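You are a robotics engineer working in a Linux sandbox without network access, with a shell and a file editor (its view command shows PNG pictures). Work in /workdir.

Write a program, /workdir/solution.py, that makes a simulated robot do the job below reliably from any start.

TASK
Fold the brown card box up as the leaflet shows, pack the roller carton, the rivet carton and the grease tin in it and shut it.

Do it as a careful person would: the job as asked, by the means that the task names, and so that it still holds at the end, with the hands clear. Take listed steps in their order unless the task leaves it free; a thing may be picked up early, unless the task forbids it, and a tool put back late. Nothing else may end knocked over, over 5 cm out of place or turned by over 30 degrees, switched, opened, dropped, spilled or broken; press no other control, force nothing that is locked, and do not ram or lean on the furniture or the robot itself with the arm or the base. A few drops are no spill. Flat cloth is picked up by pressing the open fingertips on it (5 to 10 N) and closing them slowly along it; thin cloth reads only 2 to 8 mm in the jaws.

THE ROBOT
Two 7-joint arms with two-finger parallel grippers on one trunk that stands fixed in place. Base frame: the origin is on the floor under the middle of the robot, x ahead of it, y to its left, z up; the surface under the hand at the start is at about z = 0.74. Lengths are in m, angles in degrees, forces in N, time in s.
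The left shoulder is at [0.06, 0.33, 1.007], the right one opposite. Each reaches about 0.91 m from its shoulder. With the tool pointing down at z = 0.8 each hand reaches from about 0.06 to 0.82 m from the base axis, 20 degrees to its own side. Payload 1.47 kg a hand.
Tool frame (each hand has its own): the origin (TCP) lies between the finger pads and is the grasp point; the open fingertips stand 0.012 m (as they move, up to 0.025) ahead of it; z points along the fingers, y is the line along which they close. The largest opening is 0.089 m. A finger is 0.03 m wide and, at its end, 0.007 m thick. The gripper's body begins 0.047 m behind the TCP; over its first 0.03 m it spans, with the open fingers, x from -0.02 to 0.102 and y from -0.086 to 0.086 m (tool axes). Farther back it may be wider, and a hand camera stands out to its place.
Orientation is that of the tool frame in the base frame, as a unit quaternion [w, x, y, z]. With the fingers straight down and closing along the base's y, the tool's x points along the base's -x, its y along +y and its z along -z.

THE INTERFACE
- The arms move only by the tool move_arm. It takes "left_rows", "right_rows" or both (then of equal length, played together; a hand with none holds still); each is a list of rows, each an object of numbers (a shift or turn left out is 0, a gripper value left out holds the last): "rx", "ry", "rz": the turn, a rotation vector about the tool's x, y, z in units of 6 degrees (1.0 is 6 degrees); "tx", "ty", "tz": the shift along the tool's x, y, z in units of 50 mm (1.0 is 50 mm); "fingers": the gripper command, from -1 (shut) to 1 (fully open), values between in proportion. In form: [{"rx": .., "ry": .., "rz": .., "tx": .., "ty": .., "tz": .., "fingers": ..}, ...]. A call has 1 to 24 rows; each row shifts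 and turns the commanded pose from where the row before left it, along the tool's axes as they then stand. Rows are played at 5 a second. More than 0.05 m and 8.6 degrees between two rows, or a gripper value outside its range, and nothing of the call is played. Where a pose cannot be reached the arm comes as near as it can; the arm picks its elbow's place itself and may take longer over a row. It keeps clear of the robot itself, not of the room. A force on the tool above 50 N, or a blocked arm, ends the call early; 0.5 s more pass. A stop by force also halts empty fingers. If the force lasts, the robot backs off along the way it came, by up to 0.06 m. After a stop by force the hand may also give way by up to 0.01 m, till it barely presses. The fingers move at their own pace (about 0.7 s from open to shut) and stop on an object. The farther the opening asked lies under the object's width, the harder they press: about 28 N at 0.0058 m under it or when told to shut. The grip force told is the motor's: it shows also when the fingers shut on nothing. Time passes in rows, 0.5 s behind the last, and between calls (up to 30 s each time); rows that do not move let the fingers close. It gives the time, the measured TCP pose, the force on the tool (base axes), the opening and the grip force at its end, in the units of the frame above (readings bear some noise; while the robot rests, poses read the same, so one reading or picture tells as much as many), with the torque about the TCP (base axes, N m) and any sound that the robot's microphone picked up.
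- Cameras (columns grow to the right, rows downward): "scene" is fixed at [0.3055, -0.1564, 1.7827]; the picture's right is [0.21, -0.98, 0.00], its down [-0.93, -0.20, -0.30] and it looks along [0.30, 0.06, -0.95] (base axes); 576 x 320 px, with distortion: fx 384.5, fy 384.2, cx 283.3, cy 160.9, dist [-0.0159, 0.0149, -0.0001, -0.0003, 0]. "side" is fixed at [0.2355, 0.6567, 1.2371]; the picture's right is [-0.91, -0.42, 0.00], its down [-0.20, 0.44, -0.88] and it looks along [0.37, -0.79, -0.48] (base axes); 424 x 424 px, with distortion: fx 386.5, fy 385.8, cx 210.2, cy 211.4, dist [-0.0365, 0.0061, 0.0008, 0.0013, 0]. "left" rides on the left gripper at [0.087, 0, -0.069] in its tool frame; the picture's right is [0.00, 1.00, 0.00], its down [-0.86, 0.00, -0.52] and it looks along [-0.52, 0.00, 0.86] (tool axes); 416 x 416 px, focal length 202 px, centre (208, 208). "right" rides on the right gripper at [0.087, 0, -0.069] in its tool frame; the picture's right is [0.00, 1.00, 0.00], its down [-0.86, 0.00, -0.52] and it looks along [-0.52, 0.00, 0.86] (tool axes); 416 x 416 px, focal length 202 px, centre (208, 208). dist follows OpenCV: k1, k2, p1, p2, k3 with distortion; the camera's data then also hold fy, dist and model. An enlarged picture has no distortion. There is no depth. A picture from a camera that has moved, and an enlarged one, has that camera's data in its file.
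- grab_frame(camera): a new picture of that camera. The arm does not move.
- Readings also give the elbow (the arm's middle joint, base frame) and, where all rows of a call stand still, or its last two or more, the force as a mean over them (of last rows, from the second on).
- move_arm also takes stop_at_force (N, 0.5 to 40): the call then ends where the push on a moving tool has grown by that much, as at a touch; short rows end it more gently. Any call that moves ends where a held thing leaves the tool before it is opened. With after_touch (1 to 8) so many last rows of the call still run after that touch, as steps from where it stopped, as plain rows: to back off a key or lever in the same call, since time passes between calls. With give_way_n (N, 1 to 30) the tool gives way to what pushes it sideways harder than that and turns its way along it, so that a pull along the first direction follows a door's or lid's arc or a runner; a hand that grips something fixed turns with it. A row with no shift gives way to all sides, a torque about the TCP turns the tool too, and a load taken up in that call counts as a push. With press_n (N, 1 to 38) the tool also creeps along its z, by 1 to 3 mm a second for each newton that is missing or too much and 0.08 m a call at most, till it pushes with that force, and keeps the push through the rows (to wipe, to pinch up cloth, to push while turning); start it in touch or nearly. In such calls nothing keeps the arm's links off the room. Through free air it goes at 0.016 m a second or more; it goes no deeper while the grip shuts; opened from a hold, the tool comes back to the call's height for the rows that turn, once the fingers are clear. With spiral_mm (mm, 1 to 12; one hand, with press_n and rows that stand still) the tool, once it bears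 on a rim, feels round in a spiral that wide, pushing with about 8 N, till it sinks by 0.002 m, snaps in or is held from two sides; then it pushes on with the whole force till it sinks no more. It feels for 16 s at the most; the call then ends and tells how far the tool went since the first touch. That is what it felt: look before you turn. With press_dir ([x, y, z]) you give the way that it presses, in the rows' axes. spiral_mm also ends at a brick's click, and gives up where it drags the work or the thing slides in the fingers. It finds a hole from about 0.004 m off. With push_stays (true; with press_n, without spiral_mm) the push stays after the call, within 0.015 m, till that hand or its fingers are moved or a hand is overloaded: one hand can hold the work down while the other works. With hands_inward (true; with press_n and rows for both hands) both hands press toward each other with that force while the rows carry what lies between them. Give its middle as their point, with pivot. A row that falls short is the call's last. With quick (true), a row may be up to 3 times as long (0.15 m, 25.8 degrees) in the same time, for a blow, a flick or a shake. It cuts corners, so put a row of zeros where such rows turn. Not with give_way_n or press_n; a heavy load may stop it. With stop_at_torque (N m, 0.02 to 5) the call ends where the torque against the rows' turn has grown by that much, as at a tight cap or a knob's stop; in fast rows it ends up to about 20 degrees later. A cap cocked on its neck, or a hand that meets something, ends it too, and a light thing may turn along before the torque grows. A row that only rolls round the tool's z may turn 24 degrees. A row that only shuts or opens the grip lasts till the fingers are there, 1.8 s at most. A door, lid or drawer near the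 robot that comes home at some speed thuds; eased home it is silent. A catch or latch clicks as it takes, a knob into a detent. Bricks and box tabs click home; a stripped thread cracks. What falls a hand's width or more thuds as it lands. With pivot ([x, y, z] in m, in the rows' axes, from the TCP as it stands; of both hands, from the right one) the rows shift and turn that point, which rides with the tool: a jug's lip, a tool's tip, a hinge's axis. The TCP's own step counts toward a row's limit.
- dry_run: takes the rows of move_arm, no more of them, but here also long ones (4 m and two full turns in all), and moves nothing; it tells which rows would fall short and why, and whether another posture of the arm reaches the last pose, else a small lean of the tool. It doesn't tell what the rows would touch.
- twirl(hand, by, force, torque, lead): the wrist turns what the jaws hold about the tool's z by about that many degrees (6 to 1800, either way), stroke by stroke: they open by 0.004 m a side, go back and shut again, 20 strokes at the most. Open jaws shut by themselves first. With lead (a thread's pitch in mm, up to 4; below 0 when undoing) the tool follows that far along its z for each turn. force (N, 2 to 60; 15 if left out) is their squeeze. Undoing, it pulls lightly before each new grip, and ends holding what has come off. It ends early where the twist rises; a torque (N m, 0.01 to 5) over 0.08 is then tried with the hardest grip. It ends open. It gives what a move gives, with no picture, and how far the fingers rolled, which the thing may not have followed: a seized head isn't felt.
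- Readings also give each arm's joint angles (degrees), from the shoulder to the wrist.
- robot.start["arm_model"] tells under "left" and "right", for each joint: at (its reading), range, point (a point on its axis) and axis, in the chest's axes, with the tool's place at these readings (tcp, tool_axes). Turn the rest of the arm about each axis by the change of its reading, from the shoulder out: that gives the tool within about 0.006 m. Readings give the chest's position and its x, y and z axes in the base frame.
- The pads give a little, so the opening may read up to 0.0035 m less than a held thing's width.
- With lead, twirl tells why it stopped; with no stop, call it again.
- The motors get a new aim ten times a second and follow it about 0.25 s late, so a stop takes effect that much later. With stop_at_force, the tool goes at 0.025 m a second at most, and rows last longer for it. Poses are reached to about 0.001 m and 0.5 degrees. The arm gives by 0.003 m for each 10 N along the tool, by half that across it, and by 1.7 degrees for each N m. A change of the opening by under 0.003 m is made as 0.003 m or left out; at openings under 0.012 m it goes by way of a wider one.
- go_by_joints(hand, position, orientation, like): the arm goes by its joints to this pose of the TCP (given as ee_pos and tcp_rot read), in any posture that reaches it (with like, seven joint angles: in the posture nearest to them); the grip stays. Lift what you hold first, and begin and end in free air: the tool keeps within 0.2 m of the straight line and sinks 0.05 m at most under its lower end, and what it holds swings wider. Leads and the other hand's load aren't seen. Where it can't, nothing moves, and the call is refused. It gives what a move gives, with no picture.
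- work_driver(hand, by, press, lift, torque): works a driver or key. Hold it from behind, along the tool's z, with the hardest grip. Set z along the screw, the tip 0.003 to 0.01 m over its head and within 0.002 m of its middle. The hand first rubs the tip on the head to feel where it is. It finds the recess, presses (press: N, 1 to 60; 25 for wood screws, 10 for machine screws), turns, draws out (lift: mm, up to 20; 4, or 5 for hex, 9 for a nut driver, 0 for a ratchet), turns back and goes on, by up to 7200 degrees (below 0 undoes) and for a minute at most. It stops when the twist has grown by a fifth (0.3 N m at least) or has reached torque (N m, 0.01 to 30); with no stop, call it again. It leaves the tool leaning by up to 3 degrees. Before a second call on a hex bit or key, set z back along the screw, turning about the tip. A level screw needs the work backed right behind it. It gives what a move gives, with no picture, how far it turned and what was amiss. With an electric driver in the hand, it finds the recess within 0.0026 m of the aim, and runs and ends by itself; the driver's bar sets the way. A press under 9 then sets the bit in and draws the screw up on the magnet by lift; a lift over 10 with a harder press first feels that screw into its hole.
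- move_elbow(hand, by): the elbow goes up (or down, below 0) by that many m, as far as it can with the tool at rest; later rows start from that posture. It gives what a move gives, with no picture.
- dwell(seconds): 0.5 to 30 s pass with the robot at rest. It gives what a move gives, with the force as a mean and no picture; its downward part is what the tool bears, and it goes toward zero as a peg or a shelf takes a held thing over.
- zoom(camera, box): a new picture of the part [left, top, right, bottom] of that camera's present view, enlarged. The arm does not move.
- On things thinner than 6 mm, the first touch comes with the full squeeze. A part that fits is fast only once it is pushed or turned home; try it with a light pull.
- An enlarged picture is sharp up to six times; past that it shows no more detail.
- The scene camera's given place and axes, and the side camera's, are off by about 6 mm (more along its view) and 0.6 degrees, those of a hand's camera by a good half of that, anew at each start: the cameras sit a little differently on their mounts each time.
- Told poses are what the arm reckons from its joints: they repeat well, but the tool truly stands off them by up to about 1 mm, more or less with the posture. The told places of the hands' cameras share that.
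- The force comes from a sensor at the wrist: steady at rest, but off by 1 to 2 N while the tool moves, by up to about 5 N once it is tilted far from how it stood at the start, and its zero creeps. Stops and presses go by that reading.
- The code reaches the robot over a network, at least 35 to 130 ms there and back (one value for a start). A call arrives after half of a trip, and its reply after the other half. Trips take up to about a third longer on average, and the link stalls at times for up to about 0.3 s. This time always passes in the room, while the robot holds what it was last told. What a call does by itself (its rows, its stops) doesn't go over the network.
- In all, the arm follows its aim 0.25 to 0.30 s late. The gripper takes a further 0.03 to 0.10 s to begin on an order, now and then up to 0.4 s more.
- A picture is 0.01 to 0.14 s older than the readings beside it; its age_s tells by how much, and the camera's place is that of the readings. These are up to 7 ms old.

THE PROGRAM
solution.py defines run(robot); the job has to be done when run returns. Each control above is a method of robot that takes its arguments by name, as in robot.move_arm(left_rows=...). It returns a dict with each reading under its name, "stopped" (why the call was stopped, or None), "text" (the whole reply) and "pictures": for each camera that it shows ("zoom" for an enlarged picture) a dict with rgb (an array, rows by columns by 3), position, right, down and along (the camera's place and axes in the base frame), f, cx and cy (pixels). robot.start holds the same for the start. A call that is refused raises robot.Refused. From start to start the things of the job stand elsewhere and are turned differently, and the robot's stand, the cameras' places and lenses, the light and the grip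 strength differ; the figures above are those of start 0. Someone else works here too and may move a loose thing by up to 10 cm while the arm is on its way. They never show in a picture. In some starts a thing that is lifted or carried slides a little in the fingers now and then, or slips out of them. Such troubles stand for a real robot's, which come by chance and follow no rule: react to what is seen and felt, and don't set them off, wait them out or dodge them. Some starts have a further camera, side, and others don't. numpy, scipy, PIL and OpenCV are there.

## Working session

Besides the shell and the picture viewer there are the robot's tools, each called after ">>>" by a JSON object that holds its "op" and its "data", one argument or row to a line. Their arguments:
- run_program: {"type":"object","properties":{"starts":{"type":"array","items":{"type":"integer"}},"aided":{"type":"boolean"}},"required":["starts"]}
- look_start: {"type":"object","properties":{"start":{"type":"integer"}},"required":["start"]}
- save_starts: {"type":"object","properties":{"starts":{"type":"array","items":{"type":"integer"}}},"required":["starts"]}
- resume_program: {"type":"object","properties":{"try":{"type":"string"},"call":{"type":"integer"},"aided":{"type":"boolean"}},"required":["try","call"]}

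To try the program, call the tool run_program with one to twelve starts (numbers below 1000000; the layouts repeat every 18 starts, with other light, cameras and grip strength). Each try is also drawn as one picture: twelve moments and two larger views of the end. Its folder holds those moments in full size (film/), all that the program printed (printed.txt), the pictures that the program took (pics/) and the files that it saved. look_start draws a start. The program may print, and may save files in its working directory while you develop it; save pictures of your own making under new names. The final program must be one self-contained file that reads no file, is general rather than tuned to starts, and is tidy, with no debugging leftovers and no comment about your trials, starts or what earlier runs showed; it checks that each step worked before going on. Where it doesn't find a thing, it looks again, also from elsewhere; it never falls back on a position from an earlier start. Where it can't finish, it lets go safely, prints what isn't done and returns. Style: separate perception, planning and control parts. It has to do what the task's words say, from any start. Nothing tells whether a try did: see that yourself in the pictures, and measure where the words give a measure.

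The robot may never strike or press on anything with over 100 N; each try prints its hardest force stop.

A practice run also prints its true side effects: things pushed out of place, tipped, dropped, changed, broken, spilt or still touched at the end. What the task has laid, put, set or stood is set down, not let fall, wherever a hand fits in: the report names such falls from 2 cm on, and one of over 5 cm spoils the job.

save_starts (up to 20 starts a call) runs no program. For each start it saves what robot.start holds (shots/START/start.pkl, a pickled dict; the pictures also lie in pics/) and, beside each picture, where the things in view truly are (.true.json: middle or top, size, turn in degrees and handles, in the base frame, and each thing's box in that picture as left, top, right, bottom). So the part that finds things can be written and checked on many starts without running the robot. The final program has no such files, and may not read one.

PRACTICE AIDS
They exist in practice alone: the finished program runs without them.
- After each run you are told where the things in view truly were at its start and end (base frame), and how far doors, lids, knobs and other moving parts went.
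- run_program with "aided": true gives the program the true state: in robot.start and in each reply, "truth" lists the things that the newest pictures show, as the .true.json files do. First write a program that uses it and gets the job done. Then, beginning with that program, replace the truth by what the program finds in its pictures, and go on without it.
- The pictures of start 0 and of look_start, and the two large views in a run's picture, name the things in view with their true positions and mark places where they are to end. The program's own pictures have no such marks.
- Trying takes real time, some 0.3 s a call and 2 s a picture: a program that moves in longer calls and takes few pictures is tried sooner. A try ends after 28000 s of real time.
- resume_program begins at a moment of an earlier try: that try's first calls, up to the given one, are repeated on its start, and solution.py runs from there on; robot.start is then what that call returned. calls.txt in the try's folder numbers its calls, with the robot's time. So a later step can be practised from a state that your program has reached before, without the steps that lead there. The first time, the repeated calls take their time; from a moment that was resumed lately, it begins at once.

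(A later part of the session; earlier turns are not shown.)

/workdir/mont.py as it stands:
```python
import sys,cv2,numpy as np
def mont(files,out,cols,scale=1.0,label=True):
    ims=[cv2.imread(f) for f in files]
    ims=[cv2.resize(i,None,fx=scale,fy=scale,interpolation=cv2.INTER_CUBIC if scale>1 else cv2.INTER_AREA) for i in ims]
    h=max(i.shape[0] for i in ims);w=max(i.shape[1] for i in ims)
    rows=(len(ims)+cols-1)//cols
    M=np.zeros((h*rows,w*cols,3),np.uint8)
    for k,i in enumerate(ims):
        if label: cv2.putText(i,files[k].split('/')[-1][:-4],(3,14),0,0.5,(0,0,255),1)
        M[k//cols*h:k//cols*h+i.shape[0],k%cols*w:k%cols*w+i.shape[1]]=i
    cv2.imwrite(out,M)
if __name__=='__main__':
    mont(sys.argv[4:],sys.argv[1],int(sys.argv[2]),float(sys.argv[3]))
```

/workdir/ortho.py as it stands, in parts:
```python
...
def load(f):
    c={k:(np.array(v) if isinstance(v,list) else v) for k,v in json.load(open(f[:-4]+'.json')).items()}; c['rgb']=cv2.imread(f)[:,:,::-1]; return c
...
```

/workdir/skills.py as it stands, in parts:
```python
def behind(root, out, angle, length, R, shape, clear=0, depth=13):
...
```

>>> {"op": "resume_program", "data": {
  "try": "037_start0",
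  "call": 184,
  "aided": true
}}

```text
start 0: the program ran to its end; ended at 725 s after 162 calls; force stops 0; side effects: none; picture: runs/042_start0/film.png
truly, at the start (base frame, m): brown card box middle [0.591, -0.059, 0.741], turned -176.0 degrees; roller carton middle [0.48, 0.193, 0.75], turned 129.0 degrees; brown card box inside top [0.591, -0.061, 0.743], turned -176.0 degrees; rivet carton middle [0.772, 0.164, 0.748], turned 171.0 degrees; grease tin middle [0.692, -0.465, 0.748], turned -8.0 degrees; brown card box right back ear middle [0.487, -0.185, 0.741], turned to 0.0 degrees (shut 90.0, open 0.0); brown card box right front ear middle [0.469, 0.05, 0.741], turned to -0.0 degrees (shut 90.0, open 0.0); brown card box inner wall middle [0.577, 0.118, 0.741], turned to -0.0 degrees (shut 90.0, open 0.0); brown card box right side middle [0.478, -0.068, 0.741], turned to 0.0 degrees (shut 90.0, open 0.0); brown card box wall top middle [0.58, 0.089, 0.741], turned to -0.0 degrees (shut 90.0, open 0.0); brown card box front wall middle [0.582, 0.059, 0.741], turned to -0.0 degrees (shut 90.0, open 0.0); brown card box right lid wing middle [0.506, -0.301, 0.741], turned to 0.0 degrees (shut 90.0, open 0.0); brown card box back wall middle [0.599, -0.177, 0.741], turned to -0.0 degrees (shut 90.0, open 0.0); brown card box lid middle [0.608, -0.29, 0.741], turned to 0.0 degrees (shut 90.0, open 0.0); brown card box left front ear middle [0.695, 0.066, 0.741], turned to -0.0 degrees (shut 90.0, open 0.0); brown card box left back ear middle [0.712, -0.168, 0.741], turned to 0.0 degrees (shut 90.0, open 0.0)
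truly, at the end (base frame, m): brown card box middle [0.532, -0.003, 0.741], turned -179.0 degrees; roller carton middle [0.519, -0.043, 0.753], turned -179.0 degrees; brown card box inside top [0.532, -0.005, 0.743], turned -179.0 degrees; rivet carton middle [0.499, 0.029, 0.751], turned -179.0 degrees; brown card box lid middle [0.532, -0.01, 0.794], turned to 92.4 degrees (shut 90.0, open 0.0); brown card box wall top middle [0.531, 0.085, 0.795], turned to 85.4 degrees (shut 90.0, open 0.0); brown card box lid flap middle [0.531, 0.077, 0.772], turned to 87.3 degrees (shut 90.0, open 0.0); brown card box inner wall middle [0.531, 0.081, 0.769], turned to 93.8 degrees (shut 90.0, open 0.0); brown card box front wall middle [0.531, 0.089, 0.768], turned to 89.5 degrees (shut 90.0, open 0.0); brown card box right lid wing middle [0.453, -0.008, 0.774], turned to 98.5 degrees (shut 90.0, open 0.0); brown card box left lid wing middle [0.613, -0.006, 0.774], turned to 94.9 degrees (shut 90.0, open 0.0); brown card box left front ear middle [0.588, 0.086, 0.768], turned to 89.6 degrees (shut 90.0, open 0.0); brown card box right side middle [0.446, -0.005, 0.768], turned to 90.9 degrees (shut 90.0, open 0.0); brown card box left side middle [0.619, -0.002, 0.768], turned to 90.5 degrees (shut 90.0, open 0.0); brown card box back wall middle [0.534, -0.096, 0.768], turned to 87.6 degrees (shut 90.0, open 0.0); brown card box right back ear middle [0.477, -0.093, 0.768], turned to 89.5 degrees (shut 90.0, open 0.0)
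truly, parts that move: brown card box right back ear turns from 90 (shut) to 0 (open) degrees: 0 at the start, 0 to 89.5 on the way, 89.5 at the end; brown card box right front ear turns from 90 (shut) to 0 (open) degrees: -0 at the start, -0 to 89.8 on the way, 89.6 at the end; brown card box inner wall turns from 90 (shut) to 0 (open) degrees: -0 at the start, -0 to 97.1 on the way, 93.8 at the end; brown card box right side turns from 90 (shut) to 0 (open) degrees: 0 at the start, 0 to 91.1 on the way, 90.9 at the end; brown card box wall top turns from 90 (shut) to 0 (open) degrees: -0 at the start, -0 to 85.4 on the way, 85.4 at the end; brown card box front wall turns from 90 (shut) to 0 (open) degrees: -0 at the start, -0 to 90.3 on the way, 89.5 at the end; brown card box right lid wing turns from 90 (shut) to 0 (open) degrees: 0 at the start, -0.2 to 165.6 on the way, 98.5 at the end; brown card box back wall turns from 90 (shut) to 0 (open) degrees: -0 at the start, -0.1 to 87.6 on the way, 87.6 at the end
 nbe88 fbe90 fw90 wt84 iw95
623.7 packed r [ 43.5  30.4 110.1] F[-0.1  0.2 -0.5] box 532 -2 1 y1 t0 near91 far91 nfe90 ffe90 nbe88 fbe90 fw90 wt84 iw95 fwing95
634.4 hold l [-32.1  34.1  25.4] F[-1.2  0.1  9.8] box 532 -2 1 y1 t0 near91 far91 nfe90 ffe90 nbe88 fbe90 fw90 wt84 iw95 flap76
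640.5 grip w2.7 r [  -0.4 -321.3   19.2] F[-0.1 -0.9  0. ] box 532 -2 1 y1 t0 near91 far91 nfe90 ffe90 fw90 wt84 iw95 flap78 nw99 fwing95
647.6 wall r [  -0.  -210.1  200.6] F[ 1.9 -0.  -2.6] box 532 -3 1 y1 t0 near91 far91 nfe90 ffe90 fw90 wt84 iw95 lid11 flap67 nw99 fwing95
657.9 raised r [   0.1 -305.7  136.7] F[ 0.1  0.1 -0.9] box 532 -2 1 y1 t0 near91 far91 nfe90 ffe90 nbe88 fw90 wt84 iw95 flap76 nw99
664.0 under r [  -0.9 -319.9    6.8] F[ 0.   1.  -0.6] box 532 -2 1 y1 t0 near91 far91 nfe90 ffe90 nbe88 fw90 wt84 iw95 flap76 nw99
667.9 lid50 r [  -1.2 -244.2  144.3] F[-0.6 -0.3 -1.1] box 532 -2 1 y1 t0 near91 far91 nfe90 ffe90 fw90 wt85 iw95 lid8 flap76 nw99 fwing95
672.8 lid112 r [ -1.2 -52.4 182. ] F[-0.4 -0.6  0.2] box 532 -2 1 y1 t0 near91 far91 nfe90 ffe90 fw90 wt85 iw95 lid22 flap76 nw99 fwing95
681.4 stop r [ -0.9 -51.3 181.6] F[ 0.1 -0.7 -0.2] l [  0.3 108.   39.8] F[0.9 1.4 0.2] box 532 -3 1 y1 t0 near91 far91 nfe90 ffe90 fw90 wt85 iw94 lid23 flap76 nw99 fwing95
683.8 lid136 r [ -1.2 -14.4 137.8] F[-0.  -0.2  0.4] l [  0.2 107.9  39.9] F[0.9 0.5 0.2] box 532 -3 1 y1 t0 near91 far91 nfe90 ffe90 fw90 wt85 iw94 lid47 flap76 nw98 fwing95
686.2 lid159 r [-1.   1.5 91.5] F[-0.5  0.   0.2] l [  0.2 107.9  39.9] F[0.8 0.5 0.3] box 532 -3 1 y1 t0 near91 far91 nfe90 ffe90 fw90 wt85 iw94 lid70 flap76 nw98 fwing95
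689.1 tuck r [-0.9  1.2 92.8] F[-0.9 -1.7  2.1] l [ 0.2 89.6 64.8] F[0.5 1.9 0.2] box 532 -3 1 y1 t0 near91 far91 nfe90 ffe90 fw90 wt85 iw94 lid69 flap106 nw98 fwing95
692.1 in r [-0.4 30.6 79.8] F[-0.5 -2.7  3. ] l [-0.1 90.4 64.6] F[0.6 3.2 0.2] box 532 -3 1 y1 t0 near91 far91 nfe90 ffe90 fw90 wt85 iw94 lid78 flap112 nw98 fwing95
696.7 lid177 r [-0.6 33.5 62.5] F[-0.  -0.2  0. ] box 532 -3 1 y1 t0 near91 far91 nfe90 ffe90 fw90 wt85 iw94 lid88 flap92 nw98 fwing95
698.2 lid181 r [-0.7 33.5 55.1] F[ 0.3  0.4 -0.2] box 532 -3 1 y1 t0 near91 far90 nfe90 ffe90 fw90 wt85 iw94 lid92 flap88 nw98 fwing95
710.9 held r [-0.7 33.6 55.3] F[ 0.   0.3 -0.1] box 532 -3 1 y1 t0 near91 far90 nfe90 ffe90 fw90 wt85 iw94 lid92 flap88 nw98 fwing95
724.6 end r [ -0.9  33.6 115.1] F[-0.4  0.3 -0.6] box 532 -3 1 y1 t0 near91 far90 nfe90 ffe90 fw90 wt85 iw94 lid92 flap87 nw98 fwing95
```

```bash
cd /workdir; cp skills.py old/skills042.py; cp ctl.py old/ctl042.py
python3 mont.py v/m.png 3 0.8 $(ls runs/042_start0/pics/*zoom.png | tail -6); grep -E "elbow|travel|REFUSED|>>" runs/042_start0/printed.txt
```

```text
(no output)
```

View /workdir/v/m.png

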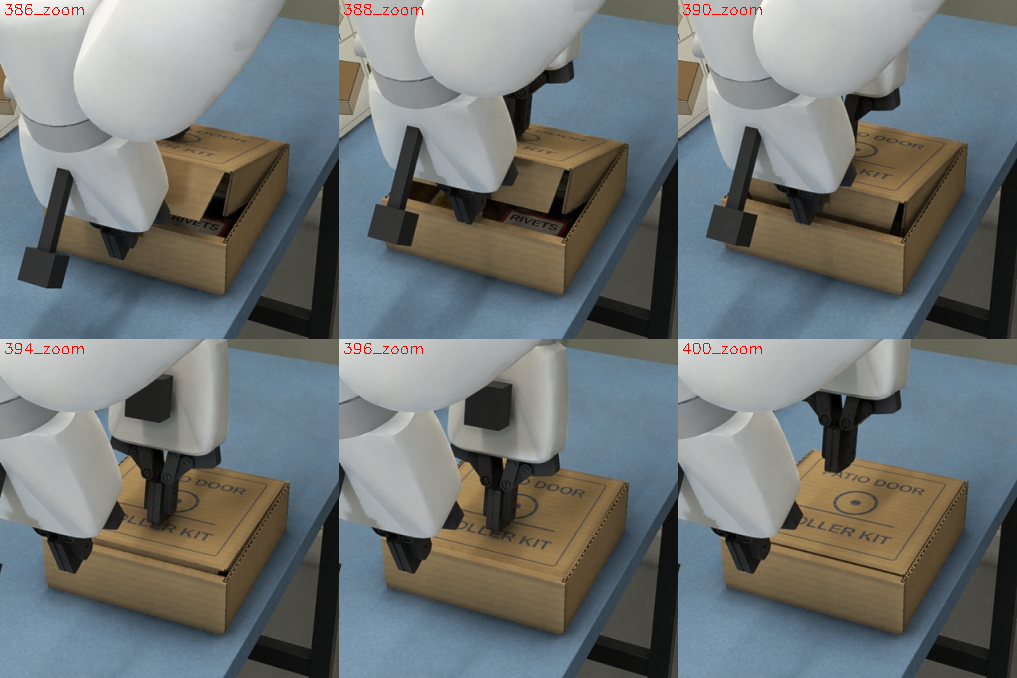

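```bash
cd /workdir; python3 mont.py v/m.png 4 0.75 shots/0/pics/000_left.png shots/0/pics/000_right.png shots/10/pics/000_left.png shots/10/pics/000_right.png shots/14/pics/000_left.png shots/14/pics/000_right.png shots/17/pics/000_left.png shots/17/pics/000_right.png shots/6/pics/000_left.png shots/6/pics/000_right.png shots/3/pics/000_left.png shots/11/pics/000_right.png; cat shots/0/pics/000_left.json; python3 - <<'E'
import pickle
for n in (0,5,10):
    s=pickle.load(open(f'/workdir/shots/{n}/start.pkl','rb'))
    for k,p in s['pictures'].items(): print(n,k,{a:(b if a not in('rgb','position','right','down','along') else '') for a,b in p.items()})
E
```

```text
{"position": [0.3498, 0.1527, 1.0941], "right": [0.0002, 1.0, 0.0], "down": [0.8562, -0.0002, 0.5165], "along": [0.5165, -0.0001, -0.8562], "f": 201.7, "cx": 208.0, "cy": 208.0, "age_s": 0.027}0 scene {'position': '', 'right': '', 'down': '', 'along': '', 'f': 384.5, 'cx': 283.3, 'cy': 160.9, 'fy': 384.2, 'dist': array([-0.0159,  0.0149, -0.0001, -0.0003,  0.    ]), 'model': 'radial', 'age_s': 0.036, 'rgb': ''}
0 right {'position': '', 'right': '', 'down': '', 'along': '', 'f': 201.7, 'cx': 208.0, 'cy': 208.0, 'age_s': 0.028, 'rgb': ''}
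0 left {'position': '', 'right': '', 'down': '', 'along': '', 'f': 201.7, 'cx': 208.0, 'cy': 208.0, 'age_s': 0.027, 'rgb': ''}
0 side {'position': '', 'right': '', 'down': '', 'along': '', 'f': 386.5, 'cx': 210.2, 'cy': 211.4, 'fy': 385.8, 'dist': array([-0.0365,  0.0061,  0.0008,  0.0013,  0.    ]), 'model': 'radial', 'age_s': 0.049, 'rgb': ''}
5 scene {'position': '', 'right': '', 'down': '', 'along': '', 'f': 347.5, 'cx': 283.3, 'cy': 160.9, 'fy': 347.2, 'dist': array([-0.0159,  0.0149, -0.0001, -0.0003,  0.    ]), 'model': 'radial', 'age_s': 0.105, 'rgb': ''}
5 right {'position': '', 'right': '', 'down': '', 'along': '', 'f': 201.7, 'cx': 208.0, 'cy': 208.0, 'age_s': 0.118, 'rgb': ''}
5 left {'position': '', 'right': '', 'down': '', 'along': '', 'f': 201.7, 'cx': 208.0, 'cy': 208.0, 'age_s': 0.121, 'rgb': ''}
5 side {'position': '', 'right': '', 'down': '', 'along': '', 'f': 541.0, 'cx': 210.2, 'cy': 211.4, 'fy': 540.1, 'dist': array([-0.0365,  0.0061,  0.0008,  0.0013,  0.    ]), 'model': 'radial', 'age_s': 0.112, 'rgb': ''}
10 scene {'position': '', 'right': '', 'down': '', 'along': '', 'f': 314.5, 'cx': 283.3, 'cy': 160.9, 'fy': 314.3, 'dist': array([-0.0159,  0.0149, -0.0001, -0.0003,  0.    ]), 'model': 'radial', 'age_s': 0.08, 'rgb': ''}
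10 right {'position': '', 'right': '', 'down': '', 'along': '', 'f': 201.7, 'cx': 208.0, 'cy': 208.0, 'age_s': 0.039, 'rgb': ''}
10 left {'position': '', 'right': '', 'down': '', 'along': '', 'f': 201.7, 'cx': 208.0, 'cy': 208.0, 'age_s': 0.023, 'rgb': ''}
10 side {'position': '', 'right': '', 'down': '', 'along': '', 'f': 457.8, 'cx': 210.2, 'cy': 211.4, 'fy': 457.0, 'dist': array([-0.0365,  0.0061,  0.0008,  0.0013,  0.    ]), 'model': 'radial', 'age_s': 0.087, 'rgb': ''}
```

View /workdir/v/m.png

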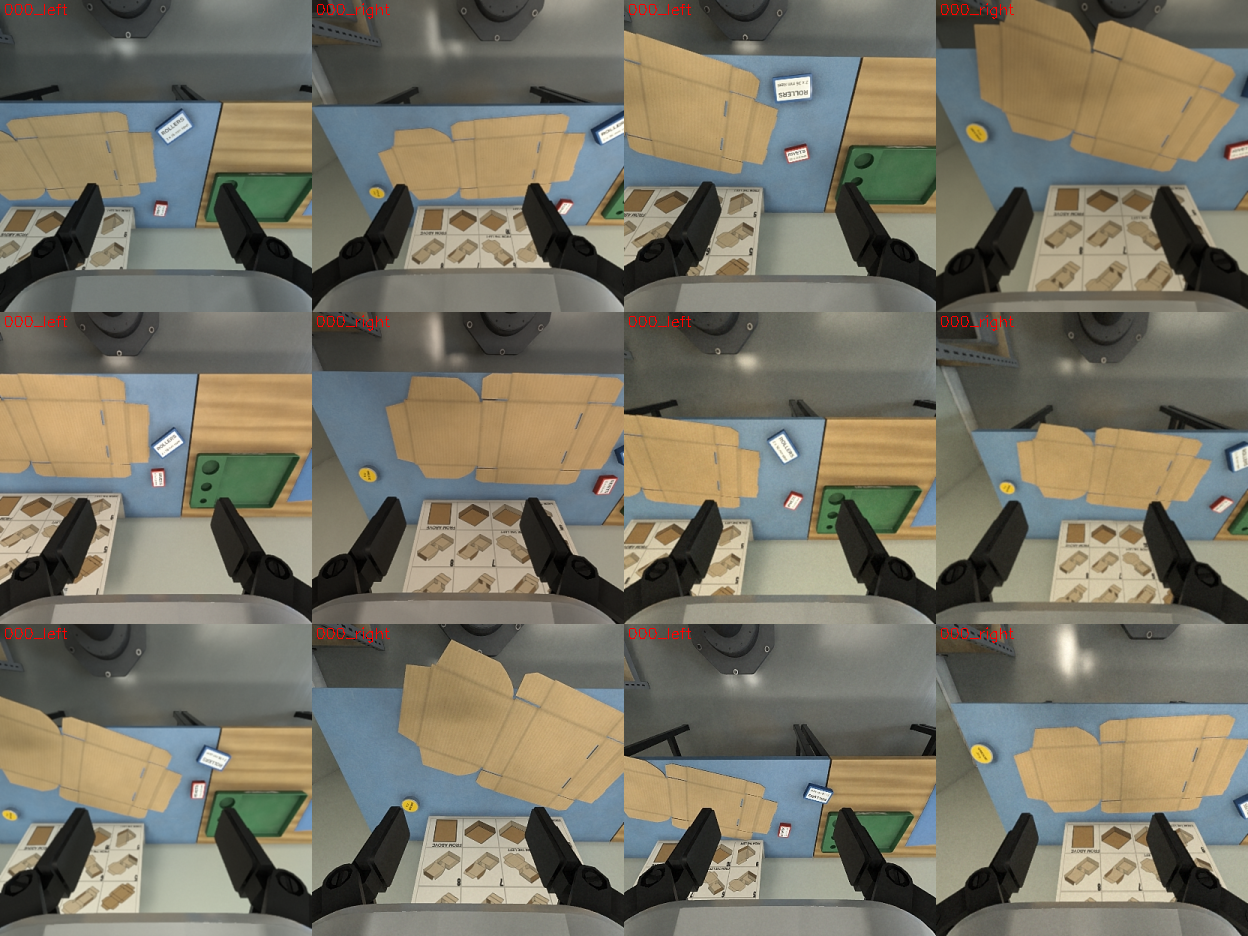

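```bash
cd /workdir; ls; cat ctl.py
```

```text
__pycache__
ctl.py
dev.py
exp.py
fitc.py
geo.py
lay.py
mk.sh
mont.py
old
ortho.py
pics
runs
shots
show.py
skills.py
solution.py
start0
table.py
v
import re

import cv2
import numpy as np
from scipy.optimize import least_squares
from scipy.spatial.transform import Rotation as Rot

TABLE_Z = 0.74
X, Y, Z = np.eye(3)
DOWN = Rot.from_matrix(np.diag([-1., 1, -1]))
SHOULDER = {'left': np.array([0.06, 0.33, 1.007]), 'right': np.array([0.06, -0.33, 1.007])}
SIGN = {'left': 1, 'right': -1}
OTHER = {'left': 'right', 'right': 'left'}
OPEN = 88.9
FINGERS = np.array([(a * x, b * y, z) for x, y, z in ((12.5, 6, 0), (15.5, 6, -4), (8, 12.5, -10)) for a in (1, -1) for b in (1, -1)])


class Trouble(Exception):
    pass


def vec(*a):
    return np.array(a, float)


def unit(a):
    return a / np.linalg.norm(a)


def sind(a):
    return np.sin(np.radians(a))


def cosd(a):
    return np.cos(np.radians(a))


def wrap(a, period=360):
    return (a + period / 2) % period - period / 2


def yawed(deg):
    return Rot.from_euler('z', deg, degrees=True)


def leant(R, way, deg):
    return Rot.from_rotvec(np.cross(Z, way) * np.radians(deg)) * R


def tool(yaw, way=X, deg=0):
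    return leant(yawed(yaw) * DOWN, way, deg)


def tip_ahead(width):
    swing = 35.465 - (OPEN - width) / 2
    return np.sqrt(55 ** 2 - swing ** 2) - 29.9


def lowest(R):
    return R.apply(FINGERS)[:, 2].min()


class Frame:
    def __init__(self, x, y, yaw):
        self.origin, self.yaw, self.R = vec(x, y, TABLE_Z), yaw, yawed(yaw)

    def world(self, p):
        return self.origin + self.R.apply(np.asarray(p, float)) / 1000

    def local(self, p):
        return self.R.inv().apply(p - self.origin) * 1000

    def pose(self, tip, R, width=0.0, across=0.0):
        return self.world(np.asarray(tip, float) - R.apply([0, across, tip_ahead(width)])), self.R * R, width


class Chain:
    def __init__(self, start, hand):
        model, self.sign = start['arm_model'][hand], SIGN[hand]
        chest, place = np.array(start['chest axes']).T, np.array(start['chest position'])
        self.at, self.range = np.array(model['at']), np.array(model['range'])
        self.axes, self.points = np.array(model['axis']) @ chest.T, np.array(model['point']) @ chest.T + place
        self.tcp, self.tool = chest @ model['tcp'] + place, chest @ np.array(model['tool_axes']).T

    def forward(self, joints):
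        p, R = self.tcp, self.tool
        turns = Rot.from_rotvec(self.axes * np.radians(joints - self.at)[:, None]).as_matrix()
        for turn, point in zip(turns[::-1], self.points[::-1]):
            p, R = point + turn @ (p - point), turn @ R
        return p, Rot.from_matrix(R)

    def posture(self, p, R):
        def miss(joints):
            q, Q = self.forward(joints)
            return np.r_[(q - p) * 1000, np.degrees((Q * R.inv()).as_rotvec()) * 4, joints[2] * 0.03, joints[4] * 0.02]
        out, x = p - self.points[0], R.apply(-X)
        azimuth, yaw = np.degrees(np.arctan2(out[1], out[0])), np.degrees(np.arctan2(x[1], x[0]))
        low, high = self.range[:, 0] + 6, self.range[:, 1] - 6
        seed = vec(-self.sign * azimuth, 30, 0, 110, 0, 40, wrap(self.sign * (yaw - azimuth) - 180))
        fit = least_squares(miss, np.clip(seed, low + 1, high - 1), bounds=(low, high), max_nfev=40)
        return fit.x, np.linalg.norm(fit.fun[:6])


class Arms:
    def __init__(self, robot, start):
        self.robot, self.reading, self.aim = robot, robot.start, {}
        self.chains = {hand: Chain(start, hand) for hand in SHOULDER}
        self.elbow_y = 0
        for hand in SHOULDER:
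            self.sync(hand)

    def pose(self, hand):
        w, x, y, z = self.reading[hand + '_tcp_rot']
        return np.array(self.reading[hand + '_ee_pos']), Rot.from_quat([x, y, z, w])

    def sync(self, hand):
        self.aim[hand] = self.pose(hand)

    def force(self, hand):
        return np.array(self.reading[hand + '_contact_force'])

    def width(self, hand):
        return self.reading[hand + '_grip_width'] * 1000

    def tip(self, hand, across=0.0):
        p, R = self.pose(hand)
        return p + R.apply([0, across, tip_ahead(self.width(hand))]) / 1000

    def give(self, hand, force):
        out = SHOULDER[hand] - self.pose(hand)[0]
        reach = np.hypot(*out[:2])
        u = vec(*out[:2], 0) / reach
        axes = np.array([u, np.cross(Z, u), Z])
        soft = np.array([[0.42, 0, -0.29], [0, 1.75 * reach, 0], [-0.29, 0, 1.27 * reach]]) / 1000
        return axes.T @ soft @ axes @ force

    def _rows(self, hand, poses):
        (p0, R0), rows = self.aim[hand], []
        for p, R, width in poses:
            shift, turn = R0.inv().apply(p - p0) / 0.05, np.degrees((R0.inv() * R).as_rotvec()) / 6
            row = dict(zip(('tx', 'ty', 'tz', 'rx', 'ry', 'rz'), map(float, (*shift, *turn))))
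            if width is not None:
                row['fingers'] = float(np.clip(2 * width / OPEN - 1, -1, 1))
            rows.append(row)
            p0, R0 = p, R
        return rows

    def _divide(self, paths, step, turn):
        at, out = {h: self.aim[h] for h in paths}, {h: [] for h in paths}
        for i in range(max(map(len, paths.values()))):
            to = {h: path[min(i, len(path) - 1)] for h, path in paths.items()}
            spin = {h: (at[h][1].inv() * to[h][1]).as_rotvec() for h in paths}
            n = max(max(np.linalg.norm(to[h][0] - at[h][0]) * 1000 / step, np.degrees(np.linalg.norm(spin[h])) / turn) for h in paths)
            n = max(1, int(np.ceil(n - 1e-6)))
            for h in paths:
                p, R = at[h]
                out[h] += [(p + (to[h][0] - p) * k / n, R * Rot.from_rotvec(spin[h] * k / n), to[h][2]) for k in range(1, n + 1)]
                at[h] = to[h][:2]
        return out

    def move(self, paths, step=40, turn=8, carrying=False, **options):
        paths = self._divide(paths, step, turn)
        while len(next(iter(paths.values()))):
            part = {h: path[:24] for h, path in paths.items()}
            self.reading = self.robot.move_arm(**{h + '_rows': self._rows(h, part[h]) for h in part}, **options)
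            dev_note(self)
            stopped, text = self.reading['stopped'], self.reading['text']
            for h in part:
                self.aim[h] = part[h][-1][:2]
                if stopped or 'press_n' in options or h + ' hand out of reach' in text:
                    self.sync(h)
            row = re.search(r'stopped in row (\d+)', text)
            if stopped and (carrying or not row or 'left the tool' not in text):
                return stopped
            paths = {h: path[int(row[1]) if stopped else 24:] for h, path in paths.items()}
            if stopped and len(next(iter(paths.values()))):
                paths = self._divide(paths, step, turn)
        return None

    def travel(self, hand, p, R, width=None):
        if width is not None and abs(width - self.width(hand)) > 3:
            self.shift(hand, 0 * Z, width)
        joints, miss = self.chains[hand].posture(p, R)
        x, y, z, w = R.as_quat()
        try:
            self.reading = self.robot.go_by_joints(hand=hand, position=list(map(float, p)), orientation=[w, x, y, z], like=list(map(float, joints)))
            dev_note(self); dev_travel(self, hand, joints, miss)
            self.sync(hand)
        except self.robot.Refused as e:
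            print('REFUSED', e)
            self.roll_to(hand, R)
            self.move({hand: [(p, R, None)]})

    def shift(self, hand, by, width=None, **options):
        p, R = self.aim[hand]
        return self.move({hand: [(p + by, R, width)]}, **options)

    def wait(self, seconds):
        self.reading = self.robot.dwell(seconds=seconds)
        dev_note(self)

    def roll_to(self, hand, R):
        p, R0 = self.aim[hand]
        x = R0.inv().apply(R.apply(X))
        roll, joint = np.degrees(np.arctan2(x[1], x[0])), self.reading[hand + '_joint angles'][6]
        roll = min((roll, roll - 360, roll + 360), key=lambda r: abs(joint - SIGN[hand] * r))
        if abs(roll) > 30:
            n = int(np.ceil(abs(roll) / 23))
            self.move({hand: [(p, R0 * yawed(roll * k / n), None) for k in range(1, n + 1)]}, turn=24)
```

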